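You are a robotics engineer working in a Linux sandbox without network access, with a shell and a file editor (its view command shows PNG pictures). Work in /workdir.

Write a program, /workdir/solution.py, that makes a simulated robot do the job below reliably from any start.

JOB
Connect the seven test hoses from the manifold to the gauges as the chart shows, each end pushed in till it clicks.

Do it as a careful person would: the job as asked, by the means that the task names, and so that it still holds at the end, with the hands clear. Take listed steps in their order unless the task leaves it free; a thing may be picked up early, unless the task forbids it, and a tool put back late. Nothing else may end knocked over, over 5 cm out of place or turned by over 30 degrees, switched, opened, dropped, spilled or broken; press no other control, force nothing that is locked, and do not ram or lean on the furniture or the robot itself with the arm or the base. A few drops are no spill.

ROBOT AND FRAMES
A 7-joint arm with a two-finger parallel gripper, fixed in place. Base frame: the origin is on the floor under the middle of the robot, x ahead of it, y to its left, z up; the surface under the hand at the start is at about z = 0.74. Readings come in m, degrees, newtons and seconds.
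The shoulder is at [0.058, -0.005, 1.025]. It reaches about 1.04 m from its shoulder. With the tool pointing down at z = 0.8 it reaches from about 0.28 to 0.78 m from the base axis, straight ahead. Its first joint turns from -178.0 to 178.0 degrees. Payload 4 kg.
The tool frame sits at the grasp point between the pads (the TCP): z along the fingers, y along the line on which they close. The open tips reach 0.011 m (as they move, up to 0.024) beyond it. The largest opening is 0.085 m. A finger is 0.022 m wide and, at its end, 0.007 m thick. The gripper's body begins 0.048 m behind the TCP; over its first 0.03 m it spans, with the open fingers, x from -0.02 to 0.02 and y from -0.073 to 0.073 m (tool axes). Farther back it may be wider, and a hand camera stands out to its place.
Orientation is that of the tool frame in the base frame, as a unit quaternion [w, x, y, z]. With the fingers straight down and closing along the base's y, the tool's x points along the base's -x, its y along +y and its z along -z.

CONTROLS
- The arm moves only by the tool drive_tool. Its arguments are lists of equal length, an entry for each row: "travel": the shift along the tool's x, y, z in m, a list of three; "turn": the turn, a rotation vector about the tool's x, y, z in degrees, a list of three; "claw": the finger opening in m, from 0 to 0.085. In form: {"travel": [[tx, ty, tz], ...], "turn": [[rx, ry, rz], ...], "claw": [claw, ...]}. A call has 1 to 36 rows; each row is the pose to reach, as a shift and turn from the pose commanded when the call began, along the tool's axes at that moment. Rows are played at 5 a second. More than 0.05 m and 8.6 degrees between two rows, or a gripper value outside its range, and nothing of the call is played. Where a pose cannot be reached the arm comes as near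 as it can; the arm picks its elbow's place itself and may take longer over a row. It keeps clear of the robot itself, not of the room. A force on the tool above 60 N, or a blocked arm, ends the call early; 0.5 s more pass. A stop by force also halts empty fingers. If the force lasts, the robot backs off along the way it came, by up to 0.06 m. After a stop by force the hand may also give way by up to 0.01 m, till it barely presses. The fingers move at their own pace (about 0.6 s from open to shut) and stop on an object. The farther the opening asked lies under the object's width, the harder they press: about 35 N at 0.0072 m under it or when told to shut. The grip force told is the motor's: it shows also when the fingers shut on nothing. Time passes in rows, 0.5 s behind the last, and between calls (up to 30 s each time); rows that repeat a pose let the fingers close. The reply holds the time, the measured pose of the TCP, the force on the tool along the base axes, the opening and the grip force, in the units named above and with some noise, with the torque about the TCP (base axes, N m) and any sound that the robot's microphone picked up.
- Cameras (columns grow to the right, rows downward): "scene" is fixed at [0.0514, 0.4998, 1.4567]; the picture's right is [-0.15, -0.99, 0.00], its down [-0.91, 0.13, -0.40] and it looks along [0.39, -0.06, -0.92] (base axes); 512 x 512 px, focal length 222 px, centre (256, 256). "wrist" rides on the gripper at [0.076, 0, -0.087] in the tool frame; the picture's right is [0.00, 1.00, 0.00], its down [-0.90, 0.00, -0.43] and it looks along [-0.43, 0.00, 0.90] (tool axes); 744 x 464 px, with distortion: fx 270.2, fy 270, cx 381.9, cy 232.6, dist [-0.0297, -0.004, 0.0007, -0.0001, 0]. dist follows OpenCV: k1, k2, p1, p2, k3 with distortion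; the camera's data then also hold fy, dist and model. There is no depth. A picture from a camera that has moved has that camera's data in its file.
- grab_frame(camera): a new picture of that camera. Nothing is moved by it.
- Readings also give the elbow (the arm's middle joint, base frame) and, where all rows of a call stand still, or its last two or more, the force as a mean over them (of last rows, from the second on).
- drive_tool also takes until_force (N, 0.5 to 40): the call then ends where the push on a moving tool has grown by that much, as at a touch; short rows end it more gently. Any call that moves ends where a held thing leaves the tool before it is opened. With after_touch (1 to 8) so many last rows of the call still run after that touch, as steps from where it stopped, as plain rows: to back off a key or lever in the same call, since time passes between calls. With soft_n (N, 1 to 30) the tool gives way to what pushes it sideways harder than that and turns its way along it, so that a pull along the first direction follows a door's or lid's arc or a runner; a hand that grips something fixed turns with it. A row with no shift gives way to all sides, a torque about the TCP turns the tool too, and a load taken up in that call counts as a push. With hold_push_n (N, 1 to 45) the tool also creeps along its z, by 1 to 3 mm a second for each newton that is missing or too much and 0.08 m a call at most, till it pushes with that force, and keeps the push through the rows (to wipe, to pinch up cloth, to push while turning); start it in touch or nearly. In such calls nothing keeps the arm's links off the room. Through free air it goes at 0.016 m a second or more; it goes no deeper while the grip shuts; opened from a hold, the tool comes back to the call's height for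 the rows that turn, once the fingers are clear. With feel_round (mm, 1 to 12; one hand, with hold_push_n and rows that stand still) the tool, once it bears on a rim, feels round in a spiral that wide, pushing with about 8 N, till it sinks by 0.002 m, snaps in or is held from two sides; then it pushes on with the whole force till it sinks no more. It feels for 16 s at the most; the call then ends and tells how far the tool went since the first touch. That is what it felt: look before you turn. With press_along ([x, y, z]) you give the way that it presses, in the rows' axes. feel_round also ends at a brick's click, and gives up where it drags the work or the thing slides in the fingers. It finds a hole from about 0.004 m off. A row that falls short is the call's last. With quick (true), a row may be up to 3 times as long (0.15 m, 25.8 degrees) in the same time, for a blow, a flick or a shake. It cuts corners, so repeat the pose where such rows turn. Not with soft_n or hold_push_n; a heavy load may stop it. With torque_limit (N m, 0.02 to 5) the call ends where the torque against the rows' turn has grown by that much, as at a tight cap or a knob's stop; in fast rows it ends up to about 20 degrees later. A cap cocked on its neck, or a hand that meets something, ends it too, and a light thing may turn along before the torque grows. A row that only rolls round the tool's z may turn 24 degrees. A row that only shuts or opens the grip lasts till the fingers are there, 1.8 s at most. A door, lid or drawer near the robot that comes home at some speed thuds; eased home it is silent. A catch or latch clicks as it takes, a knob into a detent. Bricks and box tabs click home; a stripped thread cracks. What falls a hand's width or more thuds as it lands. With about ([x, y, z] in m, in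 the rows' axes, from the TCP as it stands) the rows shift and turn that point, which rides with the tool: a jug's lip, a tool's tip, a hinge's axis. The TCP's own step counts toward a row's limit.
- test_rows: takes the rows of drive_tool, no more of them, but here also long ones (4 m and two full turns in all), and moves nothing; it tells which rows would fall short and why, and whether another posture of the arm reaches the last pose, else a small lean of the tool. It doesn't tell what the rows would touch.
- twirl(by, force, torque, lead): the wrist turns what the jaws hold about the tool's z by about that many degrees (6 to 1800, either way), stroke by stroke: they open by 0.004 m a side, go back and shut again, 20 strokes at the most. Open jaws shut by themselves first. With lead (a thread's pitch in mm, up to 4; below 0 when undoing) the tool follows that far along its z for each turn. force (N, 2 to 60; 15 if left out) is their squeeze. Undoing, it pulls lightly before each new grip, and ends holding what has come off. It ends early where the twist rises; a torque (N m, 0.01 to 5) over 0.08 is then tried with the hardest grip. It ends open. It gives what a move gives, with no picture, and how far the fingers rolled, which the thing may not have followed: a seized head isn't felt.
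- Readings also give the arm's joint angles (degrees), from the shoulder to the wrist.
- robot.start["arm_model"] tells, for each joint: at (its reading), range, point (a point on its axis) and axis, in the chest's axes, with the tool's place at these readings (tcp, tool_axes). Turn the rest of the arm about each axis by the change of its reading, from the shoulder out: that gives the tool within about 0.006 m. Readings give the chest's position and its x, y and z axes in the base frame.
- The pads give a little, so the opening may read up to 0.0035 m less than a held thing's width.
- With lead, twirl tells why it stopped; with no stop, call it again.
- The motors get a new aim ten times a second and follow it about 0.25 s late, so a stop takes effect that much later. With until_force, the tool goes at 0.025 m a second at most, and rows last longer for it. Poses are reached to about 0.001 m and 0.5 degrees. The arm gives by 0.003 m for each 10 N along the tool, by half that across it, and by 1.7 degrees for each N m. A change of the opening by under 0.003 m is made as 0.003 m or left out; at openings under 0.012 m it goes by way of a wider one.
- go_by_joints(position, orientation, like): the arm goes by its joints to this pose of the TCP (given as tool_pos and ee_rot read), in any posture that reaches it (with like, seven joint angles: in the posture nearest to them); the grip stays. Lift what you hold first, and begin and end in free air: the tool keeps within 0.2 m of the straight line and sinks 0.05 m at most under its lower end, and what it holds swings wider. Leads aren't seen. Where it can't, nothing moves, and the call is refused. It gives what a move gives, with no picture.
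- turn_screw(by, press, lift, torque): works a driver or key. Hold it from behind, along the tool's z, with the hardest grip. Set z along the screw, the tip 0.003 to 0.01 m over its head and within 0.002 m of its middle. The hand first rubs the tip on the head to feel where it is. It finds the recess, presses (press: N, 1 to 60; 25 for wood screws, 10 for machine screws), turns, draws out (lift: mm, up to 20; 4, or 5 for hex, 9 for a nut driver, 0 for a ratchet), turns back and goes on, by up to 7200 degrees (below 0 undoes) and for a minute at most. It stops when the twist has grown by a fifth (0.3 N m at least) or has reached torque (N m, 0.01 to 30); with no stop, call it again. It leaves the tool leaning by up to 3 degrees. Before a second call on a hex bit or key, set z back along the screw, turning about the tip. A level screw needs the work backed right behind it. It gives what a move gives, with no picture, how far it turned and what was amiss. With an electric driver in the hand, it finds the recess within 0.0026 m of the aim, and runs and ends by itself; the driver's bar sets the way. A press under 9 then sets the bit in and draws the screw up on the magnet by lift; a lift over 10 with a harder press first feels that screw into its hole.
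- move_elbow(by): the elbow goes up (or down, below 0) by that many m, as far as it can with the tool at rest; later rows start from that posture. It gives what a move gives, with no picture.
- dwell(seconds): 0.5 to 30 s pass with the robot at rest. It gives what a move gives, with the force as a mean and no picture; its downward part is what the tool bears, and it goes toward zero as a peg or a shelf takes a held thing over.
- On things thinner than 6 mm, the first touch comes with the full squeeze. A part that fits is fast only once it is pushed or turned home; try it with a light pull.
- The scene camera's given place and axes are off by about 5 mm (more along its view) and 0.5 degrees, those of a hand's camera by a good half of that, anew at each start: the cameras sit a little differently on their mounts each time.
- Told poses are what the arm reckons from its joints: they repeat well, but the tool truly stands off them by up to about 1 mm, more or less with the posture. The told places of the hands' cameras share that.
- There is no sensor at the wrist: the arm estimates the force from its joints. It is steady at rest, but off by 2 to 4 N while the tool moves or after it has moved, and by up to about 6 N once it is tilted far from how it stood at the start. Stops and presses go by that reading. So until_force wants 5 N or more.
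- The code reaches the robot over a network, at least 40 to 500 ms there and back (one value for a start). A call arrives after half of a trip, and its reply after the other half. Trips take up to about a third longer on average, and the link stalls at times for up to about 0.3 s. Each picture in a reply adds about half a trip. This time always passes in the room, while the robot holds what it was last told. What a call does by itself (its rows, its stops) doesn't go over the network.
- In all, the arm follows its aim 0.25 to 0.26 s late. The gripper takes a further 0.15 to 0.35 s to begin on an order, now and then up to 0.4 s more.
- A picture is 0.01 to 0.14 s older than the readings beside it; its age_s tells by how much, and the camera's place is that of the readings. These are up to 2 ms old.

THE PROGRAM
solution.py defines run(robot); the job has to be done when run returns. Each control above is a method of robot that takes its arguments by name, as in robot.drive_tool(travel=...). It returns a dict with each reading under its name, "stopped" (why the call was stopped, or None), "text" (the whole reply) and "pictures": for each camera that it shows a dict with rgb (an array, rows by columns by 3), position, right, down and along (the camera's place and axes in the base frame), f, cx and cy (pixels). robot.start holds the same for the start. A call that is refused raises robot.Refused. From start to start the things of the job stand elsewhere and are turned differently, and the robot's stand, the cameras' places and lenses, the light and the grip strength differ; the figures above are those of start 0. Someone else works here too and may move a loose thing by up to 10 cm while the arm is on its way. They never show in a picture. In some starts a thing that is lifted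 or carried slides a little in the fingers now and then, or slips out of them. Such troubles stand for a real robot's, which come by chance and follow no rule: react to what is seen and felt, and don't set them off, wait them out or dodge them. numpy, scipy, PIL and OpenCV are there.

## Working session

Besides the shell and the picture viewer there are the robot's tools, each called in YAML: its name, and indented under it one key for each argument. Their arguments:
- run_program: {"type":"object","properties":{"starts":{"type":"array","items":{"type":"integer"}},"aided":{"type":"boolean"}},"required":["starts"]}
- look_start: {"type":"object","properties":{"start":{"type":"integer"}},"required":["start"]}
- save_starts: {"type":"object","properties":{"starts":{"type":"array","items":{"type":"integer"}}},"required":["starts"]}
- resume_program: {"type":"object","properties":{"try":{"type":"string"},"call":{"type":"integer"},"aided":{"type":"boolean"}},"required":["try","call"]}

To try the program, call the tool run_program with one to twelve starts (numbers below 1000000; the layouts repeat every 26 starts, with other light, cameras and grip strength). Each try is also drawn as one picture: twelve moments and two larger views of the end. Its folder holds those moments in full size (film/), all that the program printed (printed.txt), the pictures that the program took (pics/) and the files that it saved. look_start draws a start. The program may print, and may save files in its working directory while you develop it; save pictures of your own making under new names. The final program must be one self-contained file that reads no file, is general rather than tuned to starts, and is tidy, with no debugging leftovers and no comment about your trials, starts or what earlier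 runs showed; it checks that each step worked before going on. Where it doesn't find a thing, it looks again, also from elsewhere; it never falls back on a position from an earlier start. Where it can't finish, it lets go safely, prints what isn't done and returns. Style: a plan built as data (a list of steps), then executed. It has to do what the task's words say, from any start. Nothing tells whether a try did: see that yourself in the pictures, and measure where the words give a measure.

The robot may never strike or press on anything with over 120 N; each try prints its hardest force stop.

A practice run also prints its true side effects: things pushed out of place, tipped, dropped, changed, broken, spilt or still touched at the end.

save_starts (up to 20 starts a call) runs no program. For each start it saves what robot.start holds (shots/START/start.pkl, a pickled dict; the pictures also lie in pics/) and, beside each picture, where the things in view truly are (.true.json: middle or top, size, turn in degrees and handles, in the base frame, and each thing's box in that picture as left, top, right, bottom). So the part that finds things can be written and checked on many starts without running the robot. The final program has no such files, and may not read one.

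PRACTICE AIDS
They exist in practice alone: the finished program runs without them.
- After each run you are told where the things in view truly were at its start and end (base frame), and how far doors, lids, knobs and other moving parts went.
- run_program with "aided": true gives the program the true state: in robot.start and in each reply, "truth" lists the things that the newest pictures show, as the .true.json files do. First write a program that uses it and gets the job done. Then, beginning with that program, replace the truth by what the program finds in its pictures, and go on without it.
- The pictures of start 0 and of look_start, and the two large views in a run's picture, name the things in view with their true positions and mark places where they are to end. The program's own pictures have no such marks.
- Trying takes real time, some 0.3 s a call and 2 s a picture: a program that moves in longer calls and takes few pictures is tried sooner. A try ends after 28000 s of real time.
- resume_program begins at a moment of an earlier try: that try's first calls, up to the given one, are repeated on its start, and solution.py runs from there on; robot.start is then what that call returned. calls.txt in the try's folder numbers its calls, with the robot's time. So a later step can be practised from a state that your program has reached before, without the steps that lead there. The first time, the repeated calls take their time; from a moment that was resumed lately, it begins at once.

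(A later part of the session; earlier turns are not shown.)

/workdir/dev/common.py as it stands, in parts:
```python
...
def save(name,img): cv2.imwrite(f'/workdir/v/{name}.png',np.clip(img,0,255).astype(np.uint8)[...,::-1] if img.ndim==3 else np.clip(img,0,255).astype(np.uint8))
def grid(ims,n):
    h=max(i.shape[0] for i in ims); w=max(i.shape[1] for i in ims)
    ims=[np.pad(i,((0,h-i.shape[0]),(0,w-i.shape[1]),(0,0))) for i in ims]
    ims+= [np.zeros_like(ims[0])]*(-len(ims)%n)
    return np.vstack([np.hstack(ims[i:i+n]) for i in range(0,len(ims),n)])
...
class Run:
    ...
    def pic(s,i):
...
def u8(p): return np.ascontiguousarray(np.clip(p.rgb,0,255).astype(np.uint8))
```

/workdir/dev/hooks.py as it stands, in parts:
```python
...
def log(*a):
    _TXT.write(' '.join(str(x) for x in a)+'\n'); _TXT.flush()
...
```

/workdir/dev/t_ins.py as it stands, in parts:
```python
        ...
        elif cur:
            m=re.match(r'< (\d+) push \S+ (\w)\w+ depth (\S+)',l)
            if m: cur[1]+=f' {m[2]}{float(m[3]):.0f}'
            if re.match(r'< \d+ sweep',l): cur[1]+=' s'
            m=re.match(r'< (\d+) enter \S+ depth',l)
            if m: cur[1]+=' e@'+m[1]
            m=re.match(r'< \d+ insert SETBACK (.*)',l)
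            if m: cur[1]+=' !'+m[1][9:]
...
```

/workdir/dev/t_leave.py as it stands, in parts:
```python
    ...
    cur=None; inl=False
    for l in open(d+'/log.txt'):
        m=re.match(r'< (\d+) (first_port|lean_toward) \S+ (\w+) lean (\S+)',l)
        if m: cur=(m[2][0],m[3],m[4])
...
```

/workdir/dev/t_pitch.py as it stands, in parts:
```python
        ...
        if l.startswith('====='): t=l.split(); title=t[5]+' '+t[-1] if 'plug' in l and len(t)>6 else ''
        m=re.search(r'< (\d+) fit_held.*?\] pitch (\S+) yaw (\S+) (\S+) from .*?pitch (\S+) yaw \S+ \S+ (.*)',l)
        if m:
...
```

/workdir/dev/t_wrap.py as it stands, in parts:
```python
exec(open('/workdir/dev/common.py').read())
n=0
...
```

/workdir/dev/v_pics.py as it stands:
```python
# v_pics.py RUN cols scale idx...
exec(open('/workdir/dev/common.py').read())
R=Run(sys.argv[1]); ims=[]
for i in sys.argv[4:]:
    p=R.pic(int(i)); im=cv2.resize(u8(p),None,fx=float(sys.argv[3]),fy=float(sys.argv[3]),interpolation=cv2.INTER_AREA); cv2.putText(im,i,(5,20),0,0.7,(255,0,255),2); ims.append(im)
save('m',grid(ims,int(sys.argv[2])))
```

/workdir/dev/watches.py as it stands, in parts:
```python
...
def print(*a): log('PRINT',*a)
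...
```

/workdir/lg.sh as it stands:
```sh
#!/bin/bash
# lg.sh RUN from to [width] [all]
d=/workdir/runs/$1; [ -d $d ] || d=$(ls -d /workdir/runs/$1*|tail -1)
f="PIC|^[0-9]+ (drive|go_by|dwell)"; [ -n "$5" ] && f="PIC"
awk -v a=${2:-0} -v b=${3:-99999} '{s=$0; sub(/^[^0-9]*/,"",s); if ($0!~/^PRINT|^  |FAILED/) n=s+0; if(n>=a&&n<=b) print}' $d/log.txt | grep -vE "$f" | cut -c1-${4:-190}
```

```bash
cd /workdir && python3 dev/v_pics.py 037_start54 2 1.0 79 94 121 190 && ./lg.sh 037_start54 76 112 190 all
```

```text
76 go_by 187.3 0 q [-30, 42, 1, 67, -4, 81, 30] (313.4 98.6 187.0) F [0.0, 0.3, 0.7] o 0.0295 0.0   
< 77 free_ends 1.5s 0.00 sn0.51  || 1.18 sn0.53 (312.7 121.5 10.4) az-28 el-9 s0.79 || 0.89 sn0.50 (255.7 151.9 24.2) az-85 el-57 s0.53
< 77 locate 2.0s white 2 pics r1.85 (312.7 121.5 10.4) az-28 el-9 s0.79 T(134.5 131.2 55.0) tilt 0 T(312.5 122.8 11.0) tilt 80
< 77 plug_grasp 0.1s cost 1.7 (312.7 121.5 10.4) az-28 el-9 s0.79 tilt 45 roll -16 depth -1.2 claw 28 flip 1
78 go_by 199.6 0 q [-6, 47, 0, 91, 48, 55, -153] (303.7 120.4 91.1) F [3.3, -1.2, 0.9] o 0.0295 0.0   
80 drive 200.9 2 q [-6, 49, 0, 93, 50, 50, -155] (304.7 121.3 56.6) F [3.4, -0.5, 0.9] o 0.0295 0.1   
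81 drive 202.9 7 q [-6, 52, 0, 93, 52, 48, -158] (304.0 121.2 32.1) F [4.3, -1.4, 0.9] o 0.0295 0.1   
82 drive 204.3 2 q [-6, 52, 0, 93, 52, 48, -158] (304.0 121.2 32.1) F [4.17, -1.41, 0.85] o 0.0169 30.1   
< 82 pick 0.3s o 0.0169 curl -1.0 [-5.9  0.5 22. ] pitch 45.1 yaw 0.3 0.75 T(313.5 123.8 11.0) tilt 80 tool[-6.5 -1.  22.3]
< 82 holds_well 0.1s True
< 82 lean_toward 0.1s E lean 170
> 82 carry (277 122 160) (206 0 260) (135 -20 295) (38 52 275) (-14 10 200)
83 drive 211.3 12 q [-1, 50, -7, 78, 53, 85, -95] (263.9 131.7 176.8) F [4.1, -1.3, -1.3] o 0.0169 30.2   
84 drive 217.2 11 q [-2, 48, -7, 64, 37, 113, -37] (211.5 55.3 271.3) F [2.0, -2.5, -1.5] o 0.0169 29.6   
85 drive 222.9 20 q [-10, 37, -31, 76, 31, 115, 56] (124.7 -11.8 302.1) F [4.9, -2.5, -4.3] o 0.0151 29.8 stopped in row 20: the force on the tool changed by as much as was asked; the comman
86 drive 227.3 19 q [3, 47, 3, 65, 33, 109, -33] (212.3 52.7 271.2) F [0.9, -0.9, -1.1] o 0.0151 30.4   
< 86 SNAG on the way to (117.2 -22.7 308.1)
87 drive 232.7 12 q [0, 39, -21, 77, 30, 101, 16] (97.8 40.5 240.7) F [2.3, -2.4, -0.5] o 0.0151 30.0   
88 drive 238.5 12 q [-7, 36, -45, 89, 27, 89, 63] (-20.6 -1.6 219.0) F [6.0, -5.4, -1.9] o 0.0151 29.6   
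89 drive 241.5 12 q [-1, 39, -21, 77, 30, 101, 15] (98.0 40.3 240.3) F [1.9, -0.1, -1.1] o 0.0151 30.1   
< 89 SNAG on the way to (-22.3 -1.3 219.4)
90 drive 249.3 8 q [20, 50, -28, 91, 43, 89, 13] (-33.4 11.8 120.2) F [4.8, -2.0, 0.1] o 0.0151 30.0   
91 drive 251.1 4 q [20, 53, -27, 91, 44, 87, 11] (-33.0 11.7 91.1) F [4.6, -0.9, 1.7] o 0.0151 29.7   
92 drive 254.1 6 q [15, 50, -26, 100, 47, 81, 11] (25.7 1.3 90.4) F [3.7, -0.4, -1.0] o 0.0151 29.4   
93 drive 255.3 3 q [15, 50, -26, 100, 47, 81, 11] (25.7 1.4 90.3) F [3.81, -0.33, -0.83] o 0.0151 29.8   
< 94 fit_held 0.2s [-6.6 -0.1 21.3] pitch 44.8 yaw 0.8 0.52 from [-5.9  0.5 22. ] pitch 45.1 yaw 0.3 0.75 T(47.9 -2.1 79.0) tilt 12 tool[-8.4  1.  24.1] M(44.5 -2.6 79.6)
< 94 port_shift 0.0s 0.0 -0.1 n2
95 drive 256.7 2 q [15, 50, -26, 101, 48, 80, 12] (26.6 4.1 85.6) F [3.4, -1.2, -0.5] o 0.0151 30.5   
96 drive 257.9 3 q [15, 50, -26, 101, 48, 80, 12] (26.5 4.1 86.8) F [3.6, -1.3, -1.0] o 0.0151 29.9   
97 drive 259.7 13 q [15, 50, -25, 101, 48, 80, 12] (26.2 4.1 82.7) F [3.6, -1.4, 1.9] o 0.0151 29.6 stopped in row 6: the force on the tool changed by as much as was asked; the commanded pos
98 drive 261.3 5 q [16, 50, -26, 99, 46, 81, 11] (13.1 1.3 88.3) F [3.8, -1.3, 0.2] o 0.0151 29.8   
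99 drive 262.9 5 q [17, 51, -26, 100, 47, 80, 11] (12.5 1.4 79.2) F [3.0, -0.9, 1.0] o 0.0151 29.7   
100 drive 264.7 6 q [14, 50, -25, 101, 48, 78, 12] (33.3 5.4 79.0) F [3.5, 1.1, -0.1] o 0.0151 30.0   
< 100 sweep 0.0s 
101 drive 265.9 3 q [15, 51, -25, 101, 48, 79, 11] (26.6 4.0 79.2) F [3.9, -2.2, 0.5] o 0.0151 29.6   
102 drive 267.3 7 q [15, 51, -25, 101, 48, 79, 11] (26.3 4.1 78.2) F [3.2, -1.4, 1.0] o 0.0151 29.8 stopped in row 4: the force on the tool changed by as much as was asked; the commanded pos
103 drive 268.5 3 q [15, 50, -25, 101, 48, 79, 12] (28.0 3.6 79.5) F [3.1, -0.8, -0.1] o 0.0151 29.9   
104 drive 269.9 7 q [15, 51, -25, 101, 48, 79, 11] (27.4 3.6 78.3) F [2.8, -0.8, 1.3] o 0.0151 29.7 stopped in row 4: the force on the tool changed by as much as was asked; the commanded pos
105 drive 271.1 3 q [15, 51, -25, 101, 48, 79, 12] (25.2 3.8 79.6) F [4.0, -2.5, -0.8] o 0.0151 29.7   
106 drive 272.6 7 q [15, 51, -25, 101, 48, 79, 11] (25.2 3.6 78.3) F [3.8, -1.6, 0.5] o 0.0151 30.4 stopped in row 5: the force on the tool changed by as much as was asked; the commanded pos
107 drive 273.8 3 q [15, 50, -25, 101, 48, 79, 12] (28.7 3.7 79.1) F [3.0, -1.1, 0.0] o 0.0151 29.5   
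108 drive 275.3 7 q [15, 51, -25, 101, 48, 79, 12] (28.8 3.3 78.2) F [2.9, -1.5, 1.5] o 0.0151 29.8 stopped in row 4: the force on the tool changed by as much as was asked; the commanded pos
109 drive 276.4 3 q [16, 51, -25, 100, 47, 79, 12] (23.8 3.8 79.3) F [4.6, -2.3, 0.7] o 0.0151 29.9   
110 drive 277.9 7 q [16, 51, -25, 100, 47, 79, 11] (23.6 3.6 78.2) F [4.3, -1.5, 1.1] o 0.0151 29.5 stopped in row 4: the force on the tool changed by as much as was asked; the commanded pos
111 drive 279.1 3 q [15, 50, -25, 101, 48, 79, 12] (26.2 3.5 79.6) F [3.2, -0.2, -0.5] o 0.0151 30.1   
112 drive 280.6 7 q [15, 51, -25, 101, 48, 79, 12] (26.4 3.2 78.3) F [3.9, -0.7, 1.1] o 0.0151 30.0 stopped in row 4: the force on the tool changed by as much as was asked; the commanded pos
```

View /workdir/v/m.png

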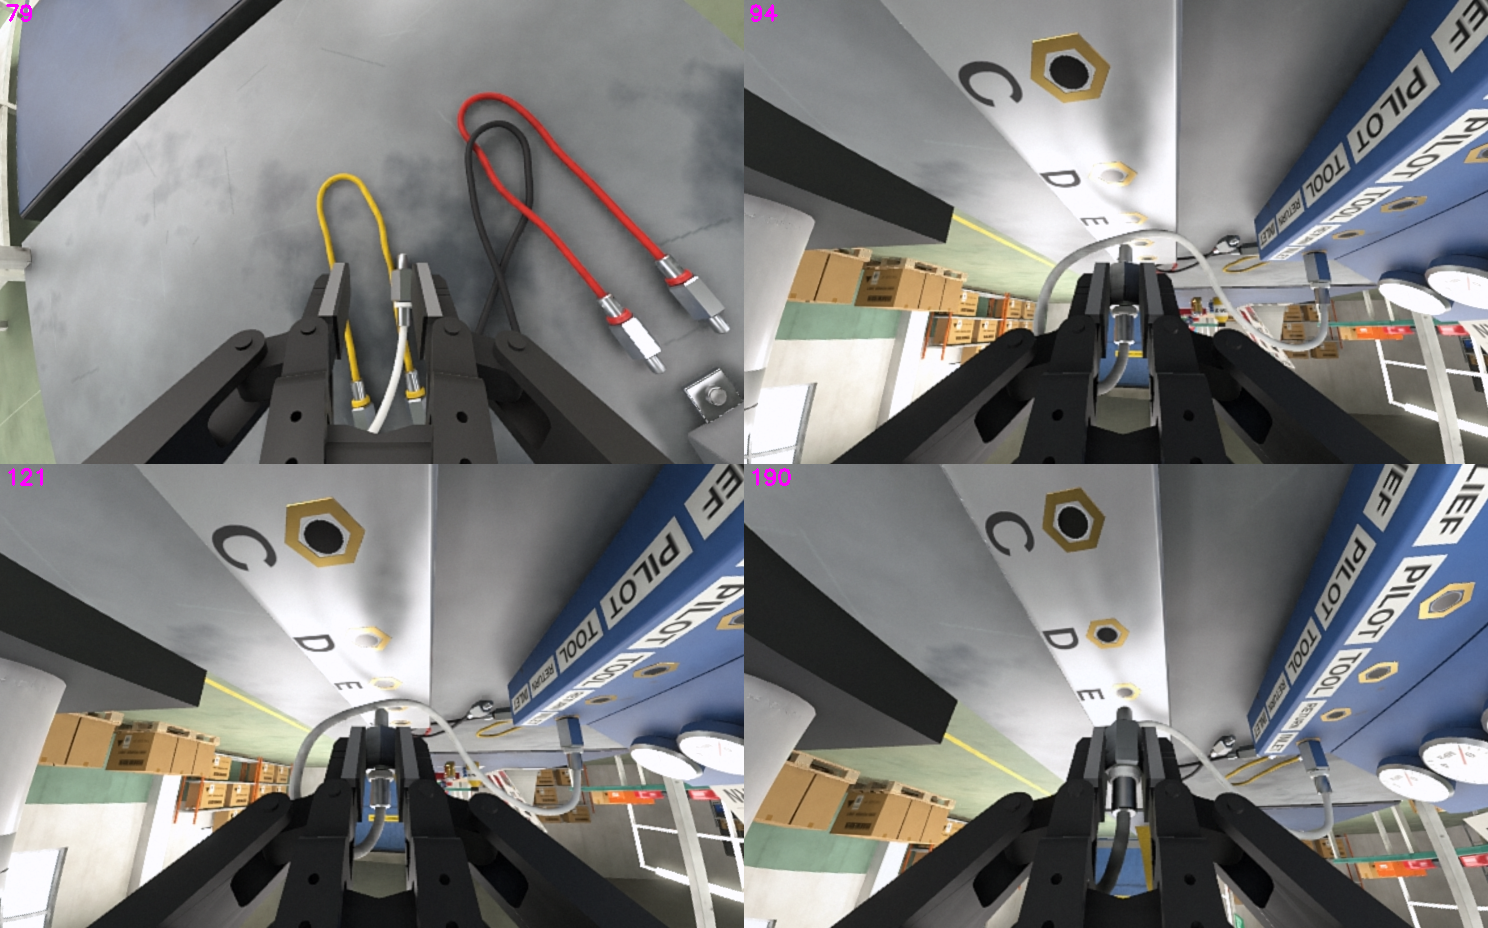

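```bash
cd /workdir && cat > dev/v_fail.py <<'EOF'
exec(open('/workdir/dev/common.py').read())
import re,glob
ims=[]
for d in sorted(glob.glob('/workdir/runs/03[467]_start*')):
    name=d.split('/')[-1]; cur=None; rows=[]
    for l in open(d+'/log.txt'):
        m=re.match(r'< (\d+) (first_port|lean_toward) \S+ (\w+) lean (\S+)',l)
        if m:
            cur=dict(head=f'{m[1]} {m[2][0]} {m[3]} {m[4]}',ev='',pic=None); rows.append(cur)
        elif cur:
            m=re.match(r'< (\d+) push \S+ (\w)\w+ depth (\S+)',l)
            if m: cur['ev']+=f' {m[2]}{float(m[3]):.0f}'
            if re.match(r'< \d+ sweep',l): cur['ev']+=' s'
            if 'SNAG' in l: cur['ev']+=' G'
            m=re.match(r'< (\d+) fit_held',l)
            if m and cur['pic'] is None: cur['pic']=int(m[1])
            m=re.match(r'< (\d+) enter \S+ depth',l)
            if m: cur['ev']+=' e'
            m=re.match(r'< \d+ insert SETBACK (.*)',l)
            if m: cur['ev']+=' !'+m[1][9:20]; cur=None
            if re.match(r'< \d+ insert ',l): cur=None
    R=None
    for c in rows:
        if '!' in c['ev'] and c['pic']:
            print(name,c['head'],c['pic'],c['ev'])
            R=R or Run(name)
            try: im=u8(R.pic(c['pic']))[90:400,150:620].copy()
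            except Exception as e: print('nopic'); continue
            cv2.putText(im,name[:3]+name[9:]+' '+c['head'],(5,20),0,0.6,(255,0,255),2); ims.append(cv2.resize(im,None,fx=0.8,fy=0.8,interpolation=cv2.INTER_AREA))
save('m',grid(ims,4))
EOF
python3 dev/v_fail.py
```

```text
036_start28 686 f F -150 697  s !did not fin
036_start28 794 f F -150 806  e F5 !did not sta
036_start28 887 f F -150 898  e F3 s e F4 s e F2 !did not cli
036_start35 85 l E 170 95  G e F7 !is not in p
036_start35 152 l E -140 161  e F7 F20 !is not in p
036_start37 85 l INLET -30 95  !did not fin
036_start43 424 f F -120 435  !did not fin
036_start44 760 l INLET -30 770  !did not fin
036_start45 524 l RELIEF -150 534  e F6 F9 F12 s e F7 F10 F10 s e F7 F12 F10 !did not cli
036_start45 874 l RELIEF -160 884  e F7 F10 F12 s e F7 F11 F10 s e F6 F13 F13 !did not cli
036_start45 1302 l RELIEF -150 1312  e F8 F10 F11 s e F6 F10 F11 s e F7 F13 F11 !did not cli
036_start45 1655 l RELIEF -150 1665  e F7 F12 F10 s s !did not fin
036_start49 418 l TOOL 180 428  e F3 s e F4 s e F5 !did not sta
037_start54 82 l E 170 94  G G s e F6 F9 F17 s e F10 !did not sta
037_start73 89 l G -160 99  G e F6 !is not in p
037_start73 187 l G -150 197  G e F7 !is not in p
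037_start73 580 f C -30 591  e F10 !did not sta
037_start73 1075 l INLET 10 1085  e F8 !did not sta
```

View /workdir/v/m.png

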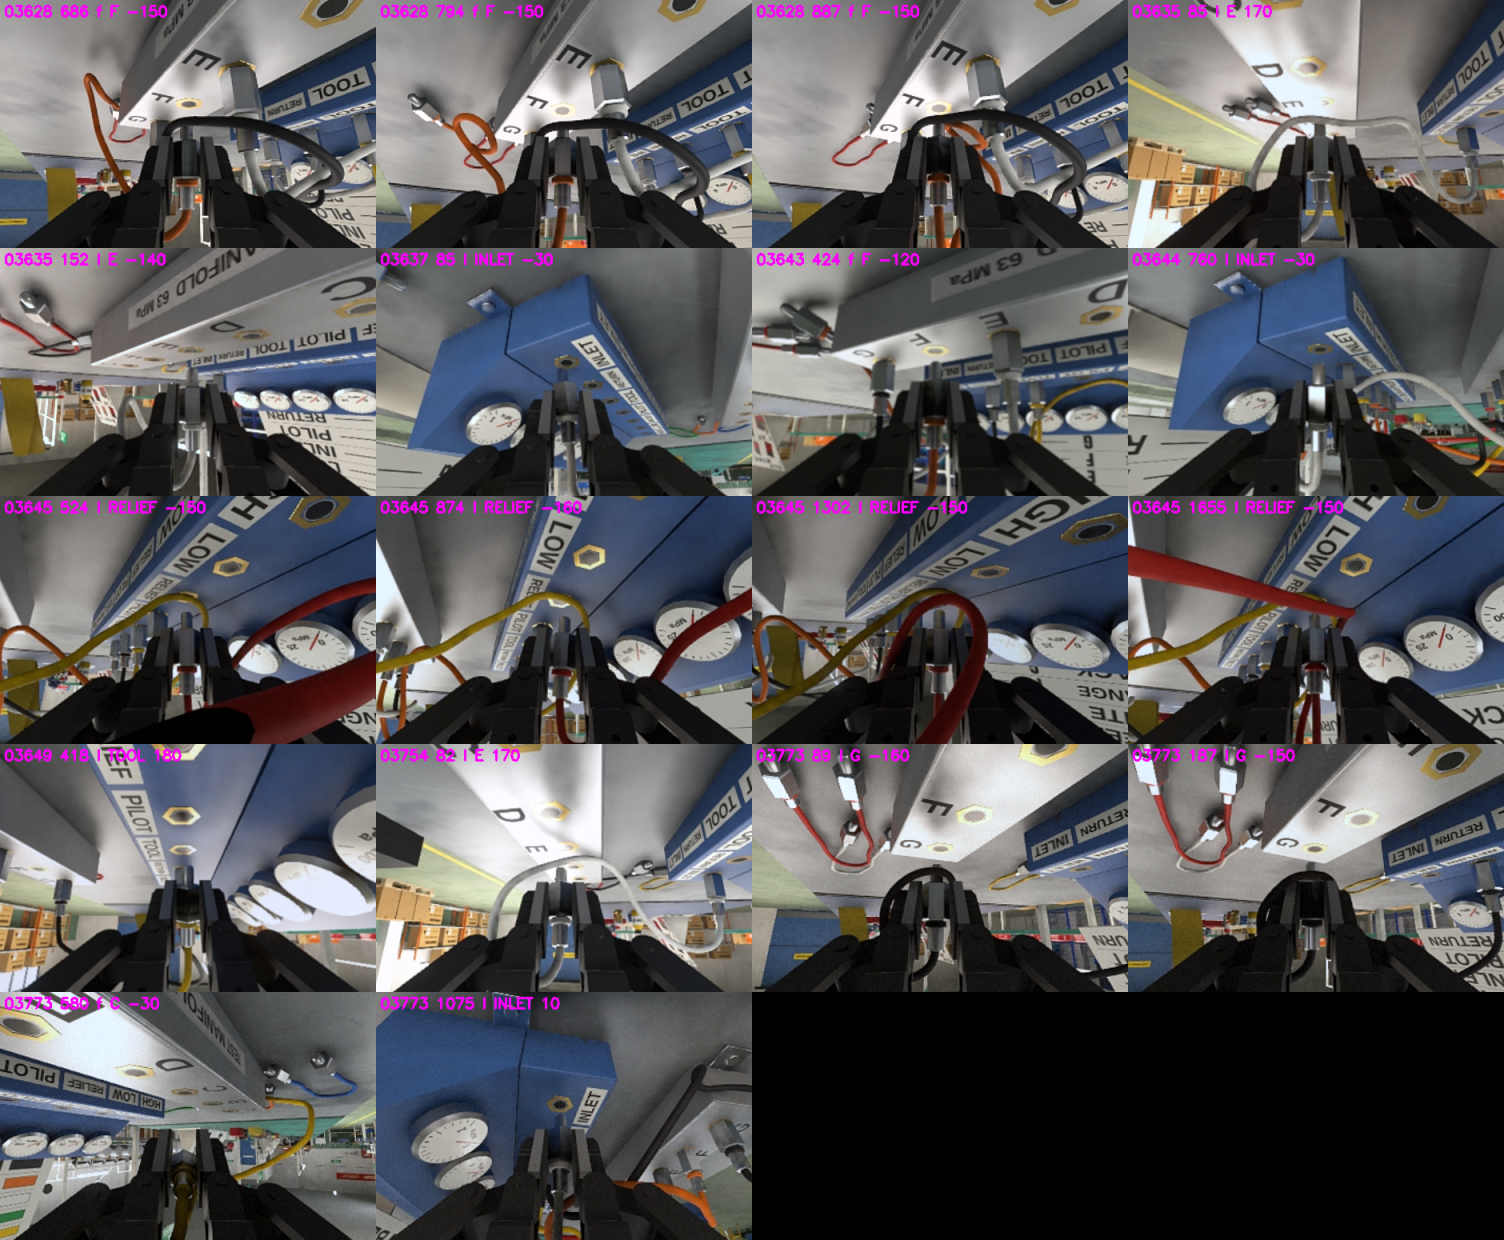

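```bash
cd /workdir && cat > dev/t_bend.py <<'EOF'
import re,glob,numpy as np
P={k:np.array([-135+45*i,0.]) for i,k in enumerate('ABCDEFG')}
P.update({k:np.array([-135+45*i,130.]) for i,k in enumerate('HIGH LOW RELIEF PILOT TOOL RETURN INLET'.split())})
rows=[]
for d in sorted(glob.glob('/workdir/runs/03[3467]_start*')):
    name=d.split('/')[-1]; cur=None; curl=0; first={}; colour=None
    for l in open(d+'/log.txt'):
        m=re.match(r'< (\d+) locate \S+ (\w+) ',l)
        if m: colour=m[2]
        m=re.match(r'< (\d+) pick \S+ o \S+ curl (\S+)',l)
        if m: curl=float(m[2])
        m=re.match(r'< (\d+) (first_port|lean_toward) \S+ (\w+) lean (\S+)',l)
        if m:
            if m[2]=='first_port': first[colour]=m[3]; cur=None
            elif colour in first:
                cur=dict(n=name[:3]+'_'+name[9:],call=int(m[1]),port=m[3],lean=float(m[4]),curl=curl,anchor=first[colour],ev=''); rows.append(cur)
        elif cur:
            m=re.match(r'< (\d+) push \S+ (\w)\w+ depth (\S+)',l)
            if m: cur['ev']+=f' {m[2]}{float(m[3]):.0f}'
            if re.match(r'< \d+ sweep',l): cur['ev']+=' s'
            if 'SNAG' in l: cur['ev']+=' G'
            m=re.match(r'< (\d+) enter \S+ depth',l)
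            if m: cur['ev']+=' e'
            m=re.match(r'< \d+ insert SETBACK (.*)',l)
            if m: cur['ev']+=' !'+m[1][9:20]
            if re.match(r'< \d+ insert ',l): cur=None
from collections import defaultdict
S=defaultdict(list)
for r in rows:
    if ' e' not in r['ev'] and '!' not in r['ev']: continue
    if r['port']==r['anchor']: continue
    a=np.radians(r['lean']); lean=np.array([np.cos(a),np.sin(a)]); bend=r['curl']*np.array([lean[1],-lean[0]])
    t=P[r['anchor']]-P[r['port']]; t/=np.linalg.norm(t)
    r['b']=bend@t; r['l']=lean@t
    bad='!' in r['ev'] or ' s' in r['ev']
    S[(len(r['port'])==1,int(np.digitize(r['b'],[-0.75,-0.4,0,0.4])))].append(bad)
    if bad or len(r['port'])==1 and r['b']<-0.4: print(r['n'],r['call'],r['anchor'],'->',r['port'],r['lean'],'b%.2f l%.2f'%(r['b'],r['l']),r['ev'][:50])
for k in sorted(S): print('manifold' if k[0] else 'gauge',k[1],sum(S[k]),len(S[k]))
EOF
python3 dev/t_bend.py; sed -n 1,400p src/i_hands.py
```

```text
033_9 85 INLET -> E 170.0 b-0.82 l-0.42  e F7 F37 F37
033_9 336 INLET -> E 170.0 b-0.91 l-0.42  e F6 T12
034_10 395 TOOL -> C 170.0 b-0.73 l-0.42  e F8
034_17 1323 G -> RETURN 10.0 b-0.99 l0.16  s e F4
034_25 180 RETURN -> G -40.0 b-0.51 l-0.86  e F7 T12
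036_28 274 C -> TOOL -180.0 b0.82 l0.57  e F7 F10 F10 s e F7 T15
036_35 85 INLET -> E 170.0 b0.18 l-0.42  G e F7 !is not in p
036_35 152 INLET -> E -140.0 b-0.26 l-0.96  e F7 F20 !is not in p
036_37 85 E -> INLET -30.0 b0.60 l-0.08  !did not fin
036_44 760 E -> INLET -30.0 b-1.00 l-0.08  !did not fin
036_45 524 A -> RELIEF -150.0 b0.43 l0.90  e F6 F9 F12 s e F7 F10 F10 s e F7 F12 F10 !did no
036_45 874 A -> RELIEF -160.0 b-0.58 l0.82  e F7 F10 F12 s e F7 F11 F10 s e F6 F13 F13 !did n
036_45 1302 A -> RELIEF -150.0 b0.43 l0.90  e F8 F10 F11 s e F6 F10 F11 s e F7 F13 F11 !did n
036_45 1655 A -> RELIEF -150.0 b0.38 l0.90  e F7 F12 F10 s s !did not fin
036_49 418 C -> TOOL 180.0 b0.25 l0.57  e F3 s e F4 s e F5 !did not sta
037_54 82 INLET -> E 170.0 b-0.91 l-0.42  G G s e F6 F9 F17 s e F10 !did not sta
037_55 573 D -> LOW -170.0 b0.55 l-0.42  s e F7 T14
037_73 89 RETURN -> G -160.0 b-0.80 l-0.02  G e F6 !is not in p
037_73 187 RETURN -> G -150.0 b-0.98 l-0.19  G e F7 !is not in p
037_73 537 RETURN -> G -160.0 b-1.00 l-0.02  e F7 T15
037_73 1075 E -> INLET 10.0 b-0.28 l-0.70  e F8 !did not sta
037_74 86 RETURN -> G -160.0 b-0.90 l-0.02  e F6 T15
gauge 0 2 42
gauge 1 1 19
gauge 2 1 33
gauge 3 2 44
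gauge 4 5 115
manifold 0 3 7
manifold 1 0 2
manifold 2 1 2
manifold 3 1 2
manifold 4 0 5
# ---------------------------------------------------------------- handling hoses

# A handle is a plug, or a stretch of hose at some length along it.
Choice = namedtuple("Choice", "cost handle grasp along")
# A stop is a place (bench frame) for the held handle, or for the tip that hangs from it. A firm one is met exactly.
Stop = namedtuple("Stop", "place hanging firm", defaults=(False, False))
LANE = -0.08
LEASH = 0.215
# The grasps that are weighed up, as choices for each field with the best one first.
PLUG_GRASPS = Grasp(np.radians([56, 66, 45, 35, 20, 10, 0, -10]),
                    np.radians([0, -8, 8, -16, 16, -30, 30, -45, 45, -60, 60, -90, 90, -120, 120, -150, 150, 180]),
                    (0, -0.0012), (0.028, 0.023), [1])
HOSE_GRASPS = Grasp(np.radians([0, 20, -20, 40, -40, 55, -55]), np.radians([0, -30, 30]),
                    (0.014, 0.006, -0.001, -0.0037), (0.045, 0.028, 0.018), [1, -1])


def hose_needed(ferrule, plug):
    """The length of hose that joins an upright ferrule to a held plug without a sharp bend."""
    span = plug.centre - 0.055 * plug.way - (ferrule + 0.03 * UP)
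    bends = np.arccos(np.clip([unit(span)[..., 2], dot(unit(span), plug.way)], -1, 1))
    return np.linalg.norm(span, axis=-1) + 0.06 + 0.006 * (bends ** 2).sum(0)


class Handler:
    """Picks hoses up, carries them and lays them down."""

    def __init__(self, mover):
        self.arm, self.mover, self.random = mover.arm, mover, mover.random
        self.colour = self.held = self.along = None
        self.curl, self.far_end, self.entangled = 0.0, None, False

    @property
    def room(self):
        return self.mover.room

    @property
    def bench(self):
        return self.room.bench

    @property
    def anchor(self):
        """The port in which the other end of the held hose is seated, or None."""
        return next(iter(self.room.anchors(self.colour)), None)

    def grasp_costs(self, poses, claw, hoses):
        """What speaks against coming down to tool poses and shutting the fingers there."""
        cost = np.full(len(poses.p), np.inf)
        fits = (self.room.gaps(poses, claw, [])[0] > 0.0005) & (self.mover.reach(poses) < 0.73) & (poses.R[:, 2, 2] < -0.3)
        if fits.any():
            poses = pick_out(poses, fits)
            stages = [(0, claw), (0, claw - 0.01), (0.012, claw), (0.03, claw), (0.06, claw)]
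            solid, fingers, body = np.min([self.room.gaps(shifted(poses, rise * UP), opening, hoses)
                                           for rise, opening in stages], 0)
            strain = np.maximum(*(self.mover.postures(shifted(poses, rise * UP))[1] for rise in (0, 0.06)))
            cost[fits] = (np.where(solid > 0.0005, strain, np.inf) + 500 * over(0.004, fingers) + 100 * over(0.005, body)
                          + 3 * abs(poses.R[:, 2, 1]))
        return cost

    def taking_costs(self, plugs):
        """What would speak against taking plugs that come to rest about as given."""
        hoses = self.room.others(self.colour)
        costs = [np.min([extra + self.grasp_costs(grasp_pose(plugs._replace(way=plugs.way @ turn(UP, veer)),
                                                             SQUARE._replace(tilt=np.radians(tilt))), SQUARE.claw, hoses)
                         for tilt, extra in ((56, 0), (45, 0.2), (35, 1.2))], 0) for veer in (-30, 0, 30)]
        return np.minimum(costs, 4).mean(0)

    def best_grasp(self, colour, handle, along, chance):
        options = PLUG_GRASPS if along is None else HOSE_GRASPS
        luck = chance * self.random.random(len(options.tilt))
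        hoses, own, choices = self.room.others(colour), without(self.room.hoses[colour], handle), []
        for claw in options.claw:
            grasps = Grasp(*combinations(*options._replace(claw=claw)))
            poses = grasp_pose(handle, grasps)
            _, fingers, body = np.min([self.room.gaps(shifted(poses, rise * UP), claw, [own]) for rise in (0, 0.015)], 0)
            steep = np.interp(np.degrees(grasps.tilt), [20, 35, 45], [1.6, 0.5, 0]) * (along is None)
            cost = (self.grasp_costs(poses, claw, hoses) + 500 * over(0.004, fingers) + np.minimum(40 * over(0.005, body), 1)
                    + 0.8 * abs(grasps.tilt - options.tilt[0]) + steep + 0.5 * np.log(options.claw[0] / claw)
                    + (250 if along is None else 50) * (options.depth[0] - grasps.depth)
                    + np.interp(grasps.tilt, np.sort(options.tilt), luck))
            k = cost.argmin()
            choices.append(Choice(cost[k], handle, Grasp(*(values[k] for values in grasps)), along))
        return self.cheapest(choices, 0)

    def cheapest(self, choices, chance):
        """The best of the choices; by chance another one gets its turn."""
        return min(choices, key=lambda choice: choice.cost + chance * self.random.random(),
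                   default=Choice(np.inf, None, None, None))

    def curl_from(self, colour, handle, grasp):
        """How far a hose that is taken so curls to the hand's one side (1) or to the other (-1)."""
        aside = (self.room.hoses[colour].points.mean(0) - handle.centre) @ grasp_pose(handle, grasp).R[:, 1]
        return np.clip(aside / 0.018, -1, 1)

    def plug_grasp(self, colour, chance):
        """The best grasp on a free plug of a hose; of two, rather on the one from which it will arch well."""
        plugs, choices = self.room.hoses[colour].plugs, []
        for plug in plugs:
            choice = self.best_grasp(colour, settled(plug), None, chance / 2)
            bends = -self.curl_from(colour, choice.handle, choice.grasp) * self.bench.ex
            flop = self.room.flop_costs(colour, ENDS[colour][0], bends) if len(plugs) > 1 else 0
            choices.append(choice._replace(cost=choice.cost + 0.3 * flop))
        return self.cheapest(choices, chance)

    def hose_grasp(self, colour, chance):
        """The best grasp on a well seen stretch of the hose itself; at a slant to it where there is no other."""
        hose, choices = self.room.hoses[colour], []
        points, ways = hose.points.copy(), np.gradient(hose.points, axis=0)
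        lying = points[:, 2] < TABLE + 0.012
        points[lying, 2], ways[lying, 2] = TABLE + 0.003, 0
        first, wanted, weight = (28, 0.28, 16) if self.room.anchors(colour) else (6, 0.26, 8)
        ways[:0 if self.room.anchors(colour) else len(ways) // 2] *= -1
        for slant in (0, 30, -30, 55, -55):
            for k in range(first, len(points) - 6, 3):
                if hose.seen[k - 2:k + 3].min() > 0.3 and hose.seen[:k].mean() > 0.3:
                    handle = Plug(points[k], turn(UP, slant) @ unit(ways[k]), 0)
                    choice = self.best_grasp(colour, handle, HOSE_LENGTH * k / (len(points) - 1), 0)
                    doubt = 2 * over(0.7, hose.seen[k - 4:k + 5].mean()) + abs(slant) / 30
                    choices.append(choice._replace(cost=choice.cost + weight * abs(choice.along - wanted) + doubt))
            if slant <= 0 and self.cheapest(choices, 0).cost < 7:
                break
        return self.cheapest(choices, chance)

    def pick(self, colour, choice, pictures, wary):
        """Shut the fingers on a hose as chosen, after a last look at it. A wary hand leaves a plug that is in doubt."""
        arm, (_, handle, grasp, along) = self.arm, choice
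        self.mover.travel(shifted(grasp_pose(handle, grasp), 0.06 * UP))
        picture = arm.look()
        arm.aim = picture.tool
        if along is None:
            handle = fit_plug(pictures + [picture], colour, handle, 0.5, 300)
            in_view = picture.shows(picture.project(handle.centre + np.outer([-0.03, 0, 0.02], handle.way))).all()
            if wary and in_view and fit_plug([picture], colour, handle, 0.15).score < 0.55 * handle.score:
                raise Setback(f"the {colour} plug is no longer where it was")
            handle = settled(handle)
        pose = grasp_pose(handle, grasp)
        pose = shifted(pose, over(0.0005, self.room.gaps(stacked([pose]), grasp.claw, [])[0][0]) * UP)
        arm.move(shifted(pose, 0.025 * UP), claw=grasp.claw)
        bottom = pose.p - 0.002 * (along is not None) * UP
        if all(arm.feel(bottom - arm.aim.p, force, 0.004) and arm.pose.p[2] > pose.p[2] + 0.002 for force in (8, 12)):
            raise Setback("the fingers came down on something")
        held = in_tool(handle, arm.pose)
        arm.move(claw=0, rest=1)
        least, most = (0.0125, 0.0195) if along is None else (0.0015, 0.006)
        if not least < arm.opening < most or arm.reply["grip_force"] < 1.5:
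            self.room.misses.append(handle.centre)
            raise Setback(f"the fingers did not get hold of the {colour} hose")
        self.colour, self.held, self.along, self.curl = colour, held, along, self.curl_from(colour, handle, grasp)
        points = self.room.hoses[colour].points
        nearest = np.linalg.norm(points - handle.centre + 0.025 * handle.way, axis=1).argmin()
        self.far_end = points[0 if nearest > len(points) / 2 else -1]
        x, y, _ = self.bench.local(points).T
        self.entangled = bool(self.room.seated) and ((abs(x) < 0.19) & (y > -0.04)).any()

    def spot_costs(self, spots):
        """What speaks against a free plug coming to rest at spots on the bench."""
        x, y, _ = np.moveaxis(self.bench.local(spots), -1, 0)
        cost = (np.minimum(250 * over(TABLE_EDGE + 0.025, y), 10) + ((abs(x) < 0.19) & (y > -0.045)) * (1.5 + 2 * (y > 0.15))
                + 40 * over(0.04, hose_gap(spots, self.room.others(self.colour)))
                + 30 * over(abs(np.linalg.norm(spots[..., :2], axis=-1) - 0.52), 0.2))
        for port in self.room.seated:
            cost += 60 * over(0.045, np.linalg.norm((spots - self.bench.ports[port])[..., :2], axis=-1))
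        return cost

    def sprung(self, port, bends, ways, farther=0.0, veer=0.0):
        """Where a hose that bends one way out of a port draws its free plug, when that is left another way from it."""
        radius = 0.18 + 0.022 * dot(bends, ways)[..., None] + farther
        return at_height(self.bench.ports[port], 0.014) + radius * unit(ways + 0.15 * bends + veer * np.cross(UP, ways))

    def way_costs(self, port, bends, ways):
        """What speaks against leaving a free plug these ways from the port of its hose's other end."""
        root = at_height(self.bench.ports[port], 0.008)
        cost = np.mean([self.spot_costs(self.sprung(port, bends, ways, farther, veer))
                        for farther in (-0.035, 0, 0.035) for veer in (-0.3, -0.1, 0.1, 0.3)], 0)
        lines = root + np.linspace(0.02, 0.18, 20)[:, None] * ways[:, None]
        for colour, hose in self.room.hoses.items():
            crossing = hose_gap(lines, [guessed(at_height(hose.points, 0.008))]).min(1) < 0.006
            cost += (colour != self.colour) * (1.5 if self.room.anchors(colour) else 0.7) * crossing
        x, y, _ = self.bench.local(root + LEASH * ways).T
        barred = (abs(x) < 0.21) & (y > -0.065) | (y < TABLE_EDGE + 0.04) | (y > 0.17)
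        return cost + np.interp(dot(bends, ways), [-1, -0.4, 1], [2, 0.42, 0]) + 50 * over(-0.095, y) + np.where(barred, np.inf, 0)

    def leashed_places(self):
        """Poses in which the held handle of a seated hose could be laid down, and what speaks against them."""
        radius, bearing, skew = combinations([0.2, 0.24], np.radians(np.arange(0, 360, 6)), np.radians([-25, 0, 25]))
        centres = at_height(self.bench.ports[self.anchor], 0.0075) + radius[:, None] * heading(bearing)
        cost = self.way_costs(self.anchor, self.room.bends[self.anchor], heading(bearing)) + self.spot_costs(centres)
        ways = heading(bearing + skew)
        if self.along is not None:
            centres = centres - self.laid_length() * ways + over(0.26, self.along) * UP
        return Plug(centres, ways, 1), cost + 2 * abs(skew)

    def side_places(self, aside):
        """Poses in which the held handle could be laid down beside the fixtures, and what speaks against them."""
        side, x, y, bearing = combinations([-1, 1], np.arange(0.21, 0.45, 0.03), np.arange(-0.09, 0.23, 0.03),
                                           np.radians(np.arange(0, 360, 15)))
        plugs = Plug(at_height(self.bench.world(np.c_[side * x, y, y]), 0.0075), heading(bearing), 1)
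        ahead = 0.02 if self.along is None else 0.07
        lines = plugs.centre[:, None] + np.linspace(ahead, -self.laid_length(), 12)[:, None] * plugs.way[:, None]
        x, y, _ = np.moveaxis(self.bench.local(lines), -1, 0)
        cost = (50 * over(0.04, hose_gap(lines, self.room.others(self.colour))).mean(1) + 70 * over(-0.02, y[:, 4:]).max(1)
                + 20 * over(np.linalg.norm(lines[:, -1, :2], axis=1), 0.68) + aside * 15 * over(0.06, y).mean(1))
        cost[((abs(x) < 0.2) & (y > -0.05) | (abs(x) > 0.46) | (y < -0.11) | (y > 0.24)).any(1)] = np.inf
        return plugs, cost

    def resting_place(self, aside, chance):
        """Where the held handle can be laid flat and taken well again."""
        arm, reach = self.arm, self.mover.reach
        plugs, cost = self.side_places(aside) if self.anchor is None else self.leashed_places()
        laying = holding(self.held, tip_of(plugs) + 0.012 * UP, plugs.way, UP)
        taken = plugs if self.along is None else self.trailing_plug(plugs)
        cost += 2 * np.linalg.norm(plugs.centre - arm.pose.p, axis=1) + chance * self.random.random(len(cost))
        cost[(reach(laying) > 0.71) | (abs(reach(grasp_pose(taken, SQUARE)) - 0.485) > 0.225)] = np.inf
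        best = np.argsort(cost)[:600]
        cost = cost[best] + self.grasp_costs(pick_out(laying, best), 0.024, self.room.others(self.colour))
        best, cost = best[np.argsort(cost)[:150]], np.sort(cost)[:150]
        cost += (0.5 if aside else 1.5) * self.taking_costs(Plug(taken.centre[best], taken.way[best], 1))
        if not np.isfinite(cost.min()):
            raise Setback("there is no place to lay a hose down")
        return Plug(plugs.centre[best[cost.argmin()]], plugs.way[best[cost.argmin()]], 1)

    def hanging_tip(self, axes):
        """Where the far tip of a lifted hose hangs, from the TCP. Its curl sets it off to one side."""
        centre, way = axes @ self.held.centre, axes @ self.held.way
        if self.along is not None:
            return centre - self.tail() * UP
        under = unit(axes[..., 2] - way * dot(axes[..., 2], way)[:, None])
        off = unit((0.22 * under - way + 0.12 * self.curl * axes[..., 1]) * [1, 1, 0])
        far = 0.049 + 0.035 * np.linalg.norm(way[:, :2], axis=1, keepdims=True)
        return centre + far * off - (0.345 + 0.058 * way[:, 2:]) * UP

    def tail(self):
        """How much of the hose hangs from the fingers when they lift it."""
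        if self.along is None:
            return HOSE_LENGTH
        return 0.04 + HOSE_LENGTH - self.along if self.anchor is not None else 0.02 + max(HOSE_LENGTH - self.along, self.along)

    def laid_length(self):
        return 0.7 * self.tail()

    def trailing_plug(self, handle):
        """Where the plug that hangs from the held handle comes to lie when that is laid down as given."""
        way = -handle.way if self.anchor is None else handle.way
        return Plug(at_height(handle.centre + self.laid_length() * way, 0.0075), way, 1)

    def stop_poses(self, stop, axes, count=70):
        """Poses for a stop with the hand turned about as given, their postures and what speaks against them."""
        room, random, place = self.room, self.random, self.bench.world(stop.place)
        size = np.linspace(0, 1, count)[:, None]
        axes = Rotation.from_rotvec(0.5 * size * random.normal(0, 1, (count, 3))).as_matrix() @ axes
        stray = size * random.normal(0, 0.05, (count, 1)) * self.mover.inward(place) * (not stop.firm)
        poses = Pose(place + stray - (self.hanging_tip(axes) if stop.hanging else axes @ self.held.centre), axes)
        taut = 0
        if self.anchor is not None:
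            lead, root = (self.along or HOSE_LENGTH + 0.02) - 0.03, room.ferrule(self.anchor)
            span = poses.p + axes @ self.held.centre - root
            poses = shifted(poses, -over(np.linalg.norm(span, axis=1, keepdims=True), lead - 0.015) * unit(span))
            taut = 60 * over(hose_needed(root, in_base(self.held, poses)), lead - 0.035)
        q, strain = self.mover.postures(poses)
        solid, *soft = room.gaps(poses, self.arm.opening, room.others(self.colour))
        return poses, q, (strain + taut + 30 * np.linalg.norm(stray, axis=1) + 60 * over(0.02, np.min(soft, 0))
                          + 6 * over(axes[:, 2, 2], -0.55) + np.where(solid < 0.008, np.inf, 0))

    def route(self, stops, goal):
        """Poses and postures by way of the stops to a goal. Once it is high up, the hand turns as arm and hose allow."""
        arm, last = self.arm, (stacked([goal]), *self.mover.postures(stacked([goal])))
        high, first = np.cumsum([stop.hanging or stop.place[2] > 0.06 for stop in stops])[:, None], arm.easy_posture
        turns = arm.joints.forward(first + np.minimum(high / max(high.max() - 2, 1), 1) * (last[1][0] - first))[1]
        layers = [self.stop_poses(stop, axes) for stop, axes in zip(stops, turns)] + [last]
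        totals, before, ways = np.zeros(1), first[None], [[]]
        for _, q, cost in layers:
            steps = totals + np.square(q[:, None] - before) @ [1, 1, 1, 1, 1, 2, 0.5]
            totals, before = steps.min(1) + cost, q
            ways = [ways[parent] + [k] for k, parent in enumerate(steps.argmin(1))]
        if not np.isfinite(totals.min()):
            raise Setback("there is no way to carry a hose")
        return [(pick_out(poses, k), q[k]) for (poses, q, _), k in zip(layers, ways[totals.argmin()])]

    def passable(self, posture):
        """Whether the hand and what it holds stay clear of solids while the joints turn evenly to a posture."""
        poses = Pose(*self.arm.joints.forward(np.linspace(self.arm.easy_posture, posture, 20)[1:-1])[:2])
        return min(self.room.gaps(poses, self.arm.opening, [])[0].min(),
                   self.room.solid_gap(tip_of(in_base(self.held, poses))).min()) > 0.005

    def carry(self, stops, goal):
        """Go by way of the stops to a pose. A hose that is caught is kept low from there on, or else put back."""
        arm, route = self.arm, self.route(stops, goal)
        force = SNAG if self.anchor is not None or self.entangled else None
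        trail, ceiling, detour = [(arm.aim, arm.easy_posture)], np.inf, False
        for pose, posture in route:
            if detour and not self.passable(posture) or pose.p[2] > ceiling and pose is not route[-1][0]:
                detour = True
                continue
            detour = arm.glide(pose, posture, force)
            if arm.opening < 0.001:
                raise Setback("a hose slipped out of the fingers")
            if detour:
                ceiling = max(pose.p[2] - 0.03, arm.aim.p[2] + 0.01)
            else:
                trail.append((pose, posture))
        if detour:
            for pose, posture in trail[-2::-1] if self.place_of(trail[0][0])[2] < 0.05 else []:
                if arm.glide(pose, posture, force):
                    break
            self.give_up()
            raise Setback("a hose is caught on something")

    def place_of(self, pose):
        return self.bench.local(in_base(self.held, pose).centre)

    def landing_stops(self, landing):
        """Stops that lift the hose till it hangs, lead it around the fixtures and set its far tip on a spot."""
        def within(point, radius, front):
            x, y, z = self.bench.local(point)
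            return np.array([np.clip(x, -0.38, 0.38), max(y - 1.15 * over(np.linalg.norm(point[:2]), radius), front), z])

        x, y, z = within(in_base(self.held, self.arm.pose).centre, 0.76, -0.06)
        stops = [Stop([x, y, max(z, 0.5 * self.tail())])]
        x, y, _ = lift_off = within(self.far_end, 0.68, LANE)
        corners = [[np.sign(x) * max(abs(x), 0.25) if y > -0.05 else x, y], landing[:2]]
        if corners[0][0] * landing[0] < 0.21 * abs(corners[0][0]):
            corners[1:1] = [[np.clip(u, -0.24, 0.24), LANE] for u, v in corners if v > -0.05]
        path = [lift_off[:2]]
        for corner in corners:
            legs = int(np.ceil(np.linalg.norm(corner - path[-1]) / 0.22 - 0.1))
            path += list(np.linspace(path[-1], corner, legs + 1)[1:])
        stops += [Stop([x, y, -0.03], True)] + [Stop([*point, 0.035], True) for point in path[:-1]]
        return stops + [Stop([*landing[:2], height], True, True) for height in (0.025, -0.02)]

    def arching_stops(self, end):
        """Stops that lead the held end of a seated hose between a place and the space above the seated end."""
        root = self.bench.local(self.bench.ports[self.anchor])
        if abs(end[0]) < 0.205 and end[1] > -0.03:
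            return [Stop([*end[:2], 0.2]), Stop([*(0.35 * root + 0.65 * end)[:2], 0.275]), Stop([root[0], -0.02, 0.295])]
        return [Stop([(0.2 * root + 0.8 * end)[0], end[1] if end[1] > 0 else min(end[1], LANE), 0.16]),
                Stop([(0.6 * root + 0.4 * end)[0], min(end[1], -0.06) if end[1] < 0 else 0, 0.26])]

    def lifting_stops(self):
        """Stops that take up the held end of a seated hose.

        At the fixtures' ends it is first led back round the manifold, if it came that way, or out from under the arches.
        """
        x, y, z = here = self.place_of(self.arm.pose)
        root, course = map(self.bench.local, (self.bench.ports[self.anchor], self.room.hoses[self.colour].points))
        if abs(x) > 0.16 and y > -0.03 and z < 0.03 and len(self.room.seated) > 1:
            back, out = np.array([np.copysign(0.19, x), -0.05, 0.12]), np.array([np.copysign(0.26, x), y, 0.04])
            if root[1] > GAUGE_ROW / 2 and ((abs(course[:, 0]) < 0.135) & (course[:, 1] < 0)).any():
                return [Stop(back)] + self.arching_stops(back)
            if abs(x) < 0.24 and np.linalg.norm(out - root) < (self.along or HOSE_LENGTH) - 0.05:
                return [Stop(out)] + self.arching_stops(out)
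        return self.arching_stops(here)

    def carry_to(self, goal, landing):
        """Carry the held handle to a pose. An end that hangs from it is left at the landing (bench frame)."""
        there = self.place_of(goal)
        if self.anchor is not None:
            touch = [] if self.along is None else [Stop([*landing[:2], 0], True)]
            return self.carry(self.lifting_stops() + self.arching_stops(there)[::-1] + touch, goal)
        stops, middle = self.landing_stops(landing), 0.6 * there + 0.4 * landing
        self.far_end = at_height(self.bench.world(landing), 0.008)
        self.carry(stops + [Stop([*middle[:2], 0.4 * self.tail() + 0.6 * there[2]])], goal)

    def lay_down(self, aside=False, chance=0):
        """Lay the held hose down so that it can be taken well, perhaps aside for later."""
        arm, room = self.arm, self.room
        handle = self.resting_place(aside, chance)
        end = self.trailing_plug(handle).centre
        self.carry_to(holding(self.held, tip_of(handle) + 0.03 * UP, handle.way, UP), self.bench.local(end))
        arm.feel(-0.03 * UP, 6, 0.005)
        room.hoses[self.colour] = (guessed(np.linspace(end, handle.centre, 40)) if self.anchor is None
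                                   else trailing(room.ferrule(self.anchor), handle.centre if self.along is None else end))
        self.let_go(self.widest_opening())
        self.mover.rise(0.09)
        arm.move(claw=READY)

    def widest_opening(self):
        """How far the fingers have room to open where they are. In a narrow gap, a plug that turns would stay jammed."""
        claws = np.array([0.024, 0.032, 0.042])
        solid = np.array([self.room.gaps(stacked([self.arm.aim]), claw, [])[0][0] for claw in claws])
        return claws[solid > min(solid[0], 0.002) - 0.002].max()

    def give_up(self):
        """Open the fingers on a hose that cannot be laid down, and note where it is to be looked for."""
        below = at_height(self.arm.pose.p, 0)
        self.room.hoses[self.colour] = (guessed(below + 0.07 * heading(np.linspace(0, 2 * np.pi, 40))) if self.anchor is None
                                        else trailing(self.room.ferrule(self.anchor), below))
        self.let_go()

    def let_go(self, claw=READY):
        self.colour = self.held = self.along = None
        self.arm.move(claw=claw, rest=1)
```

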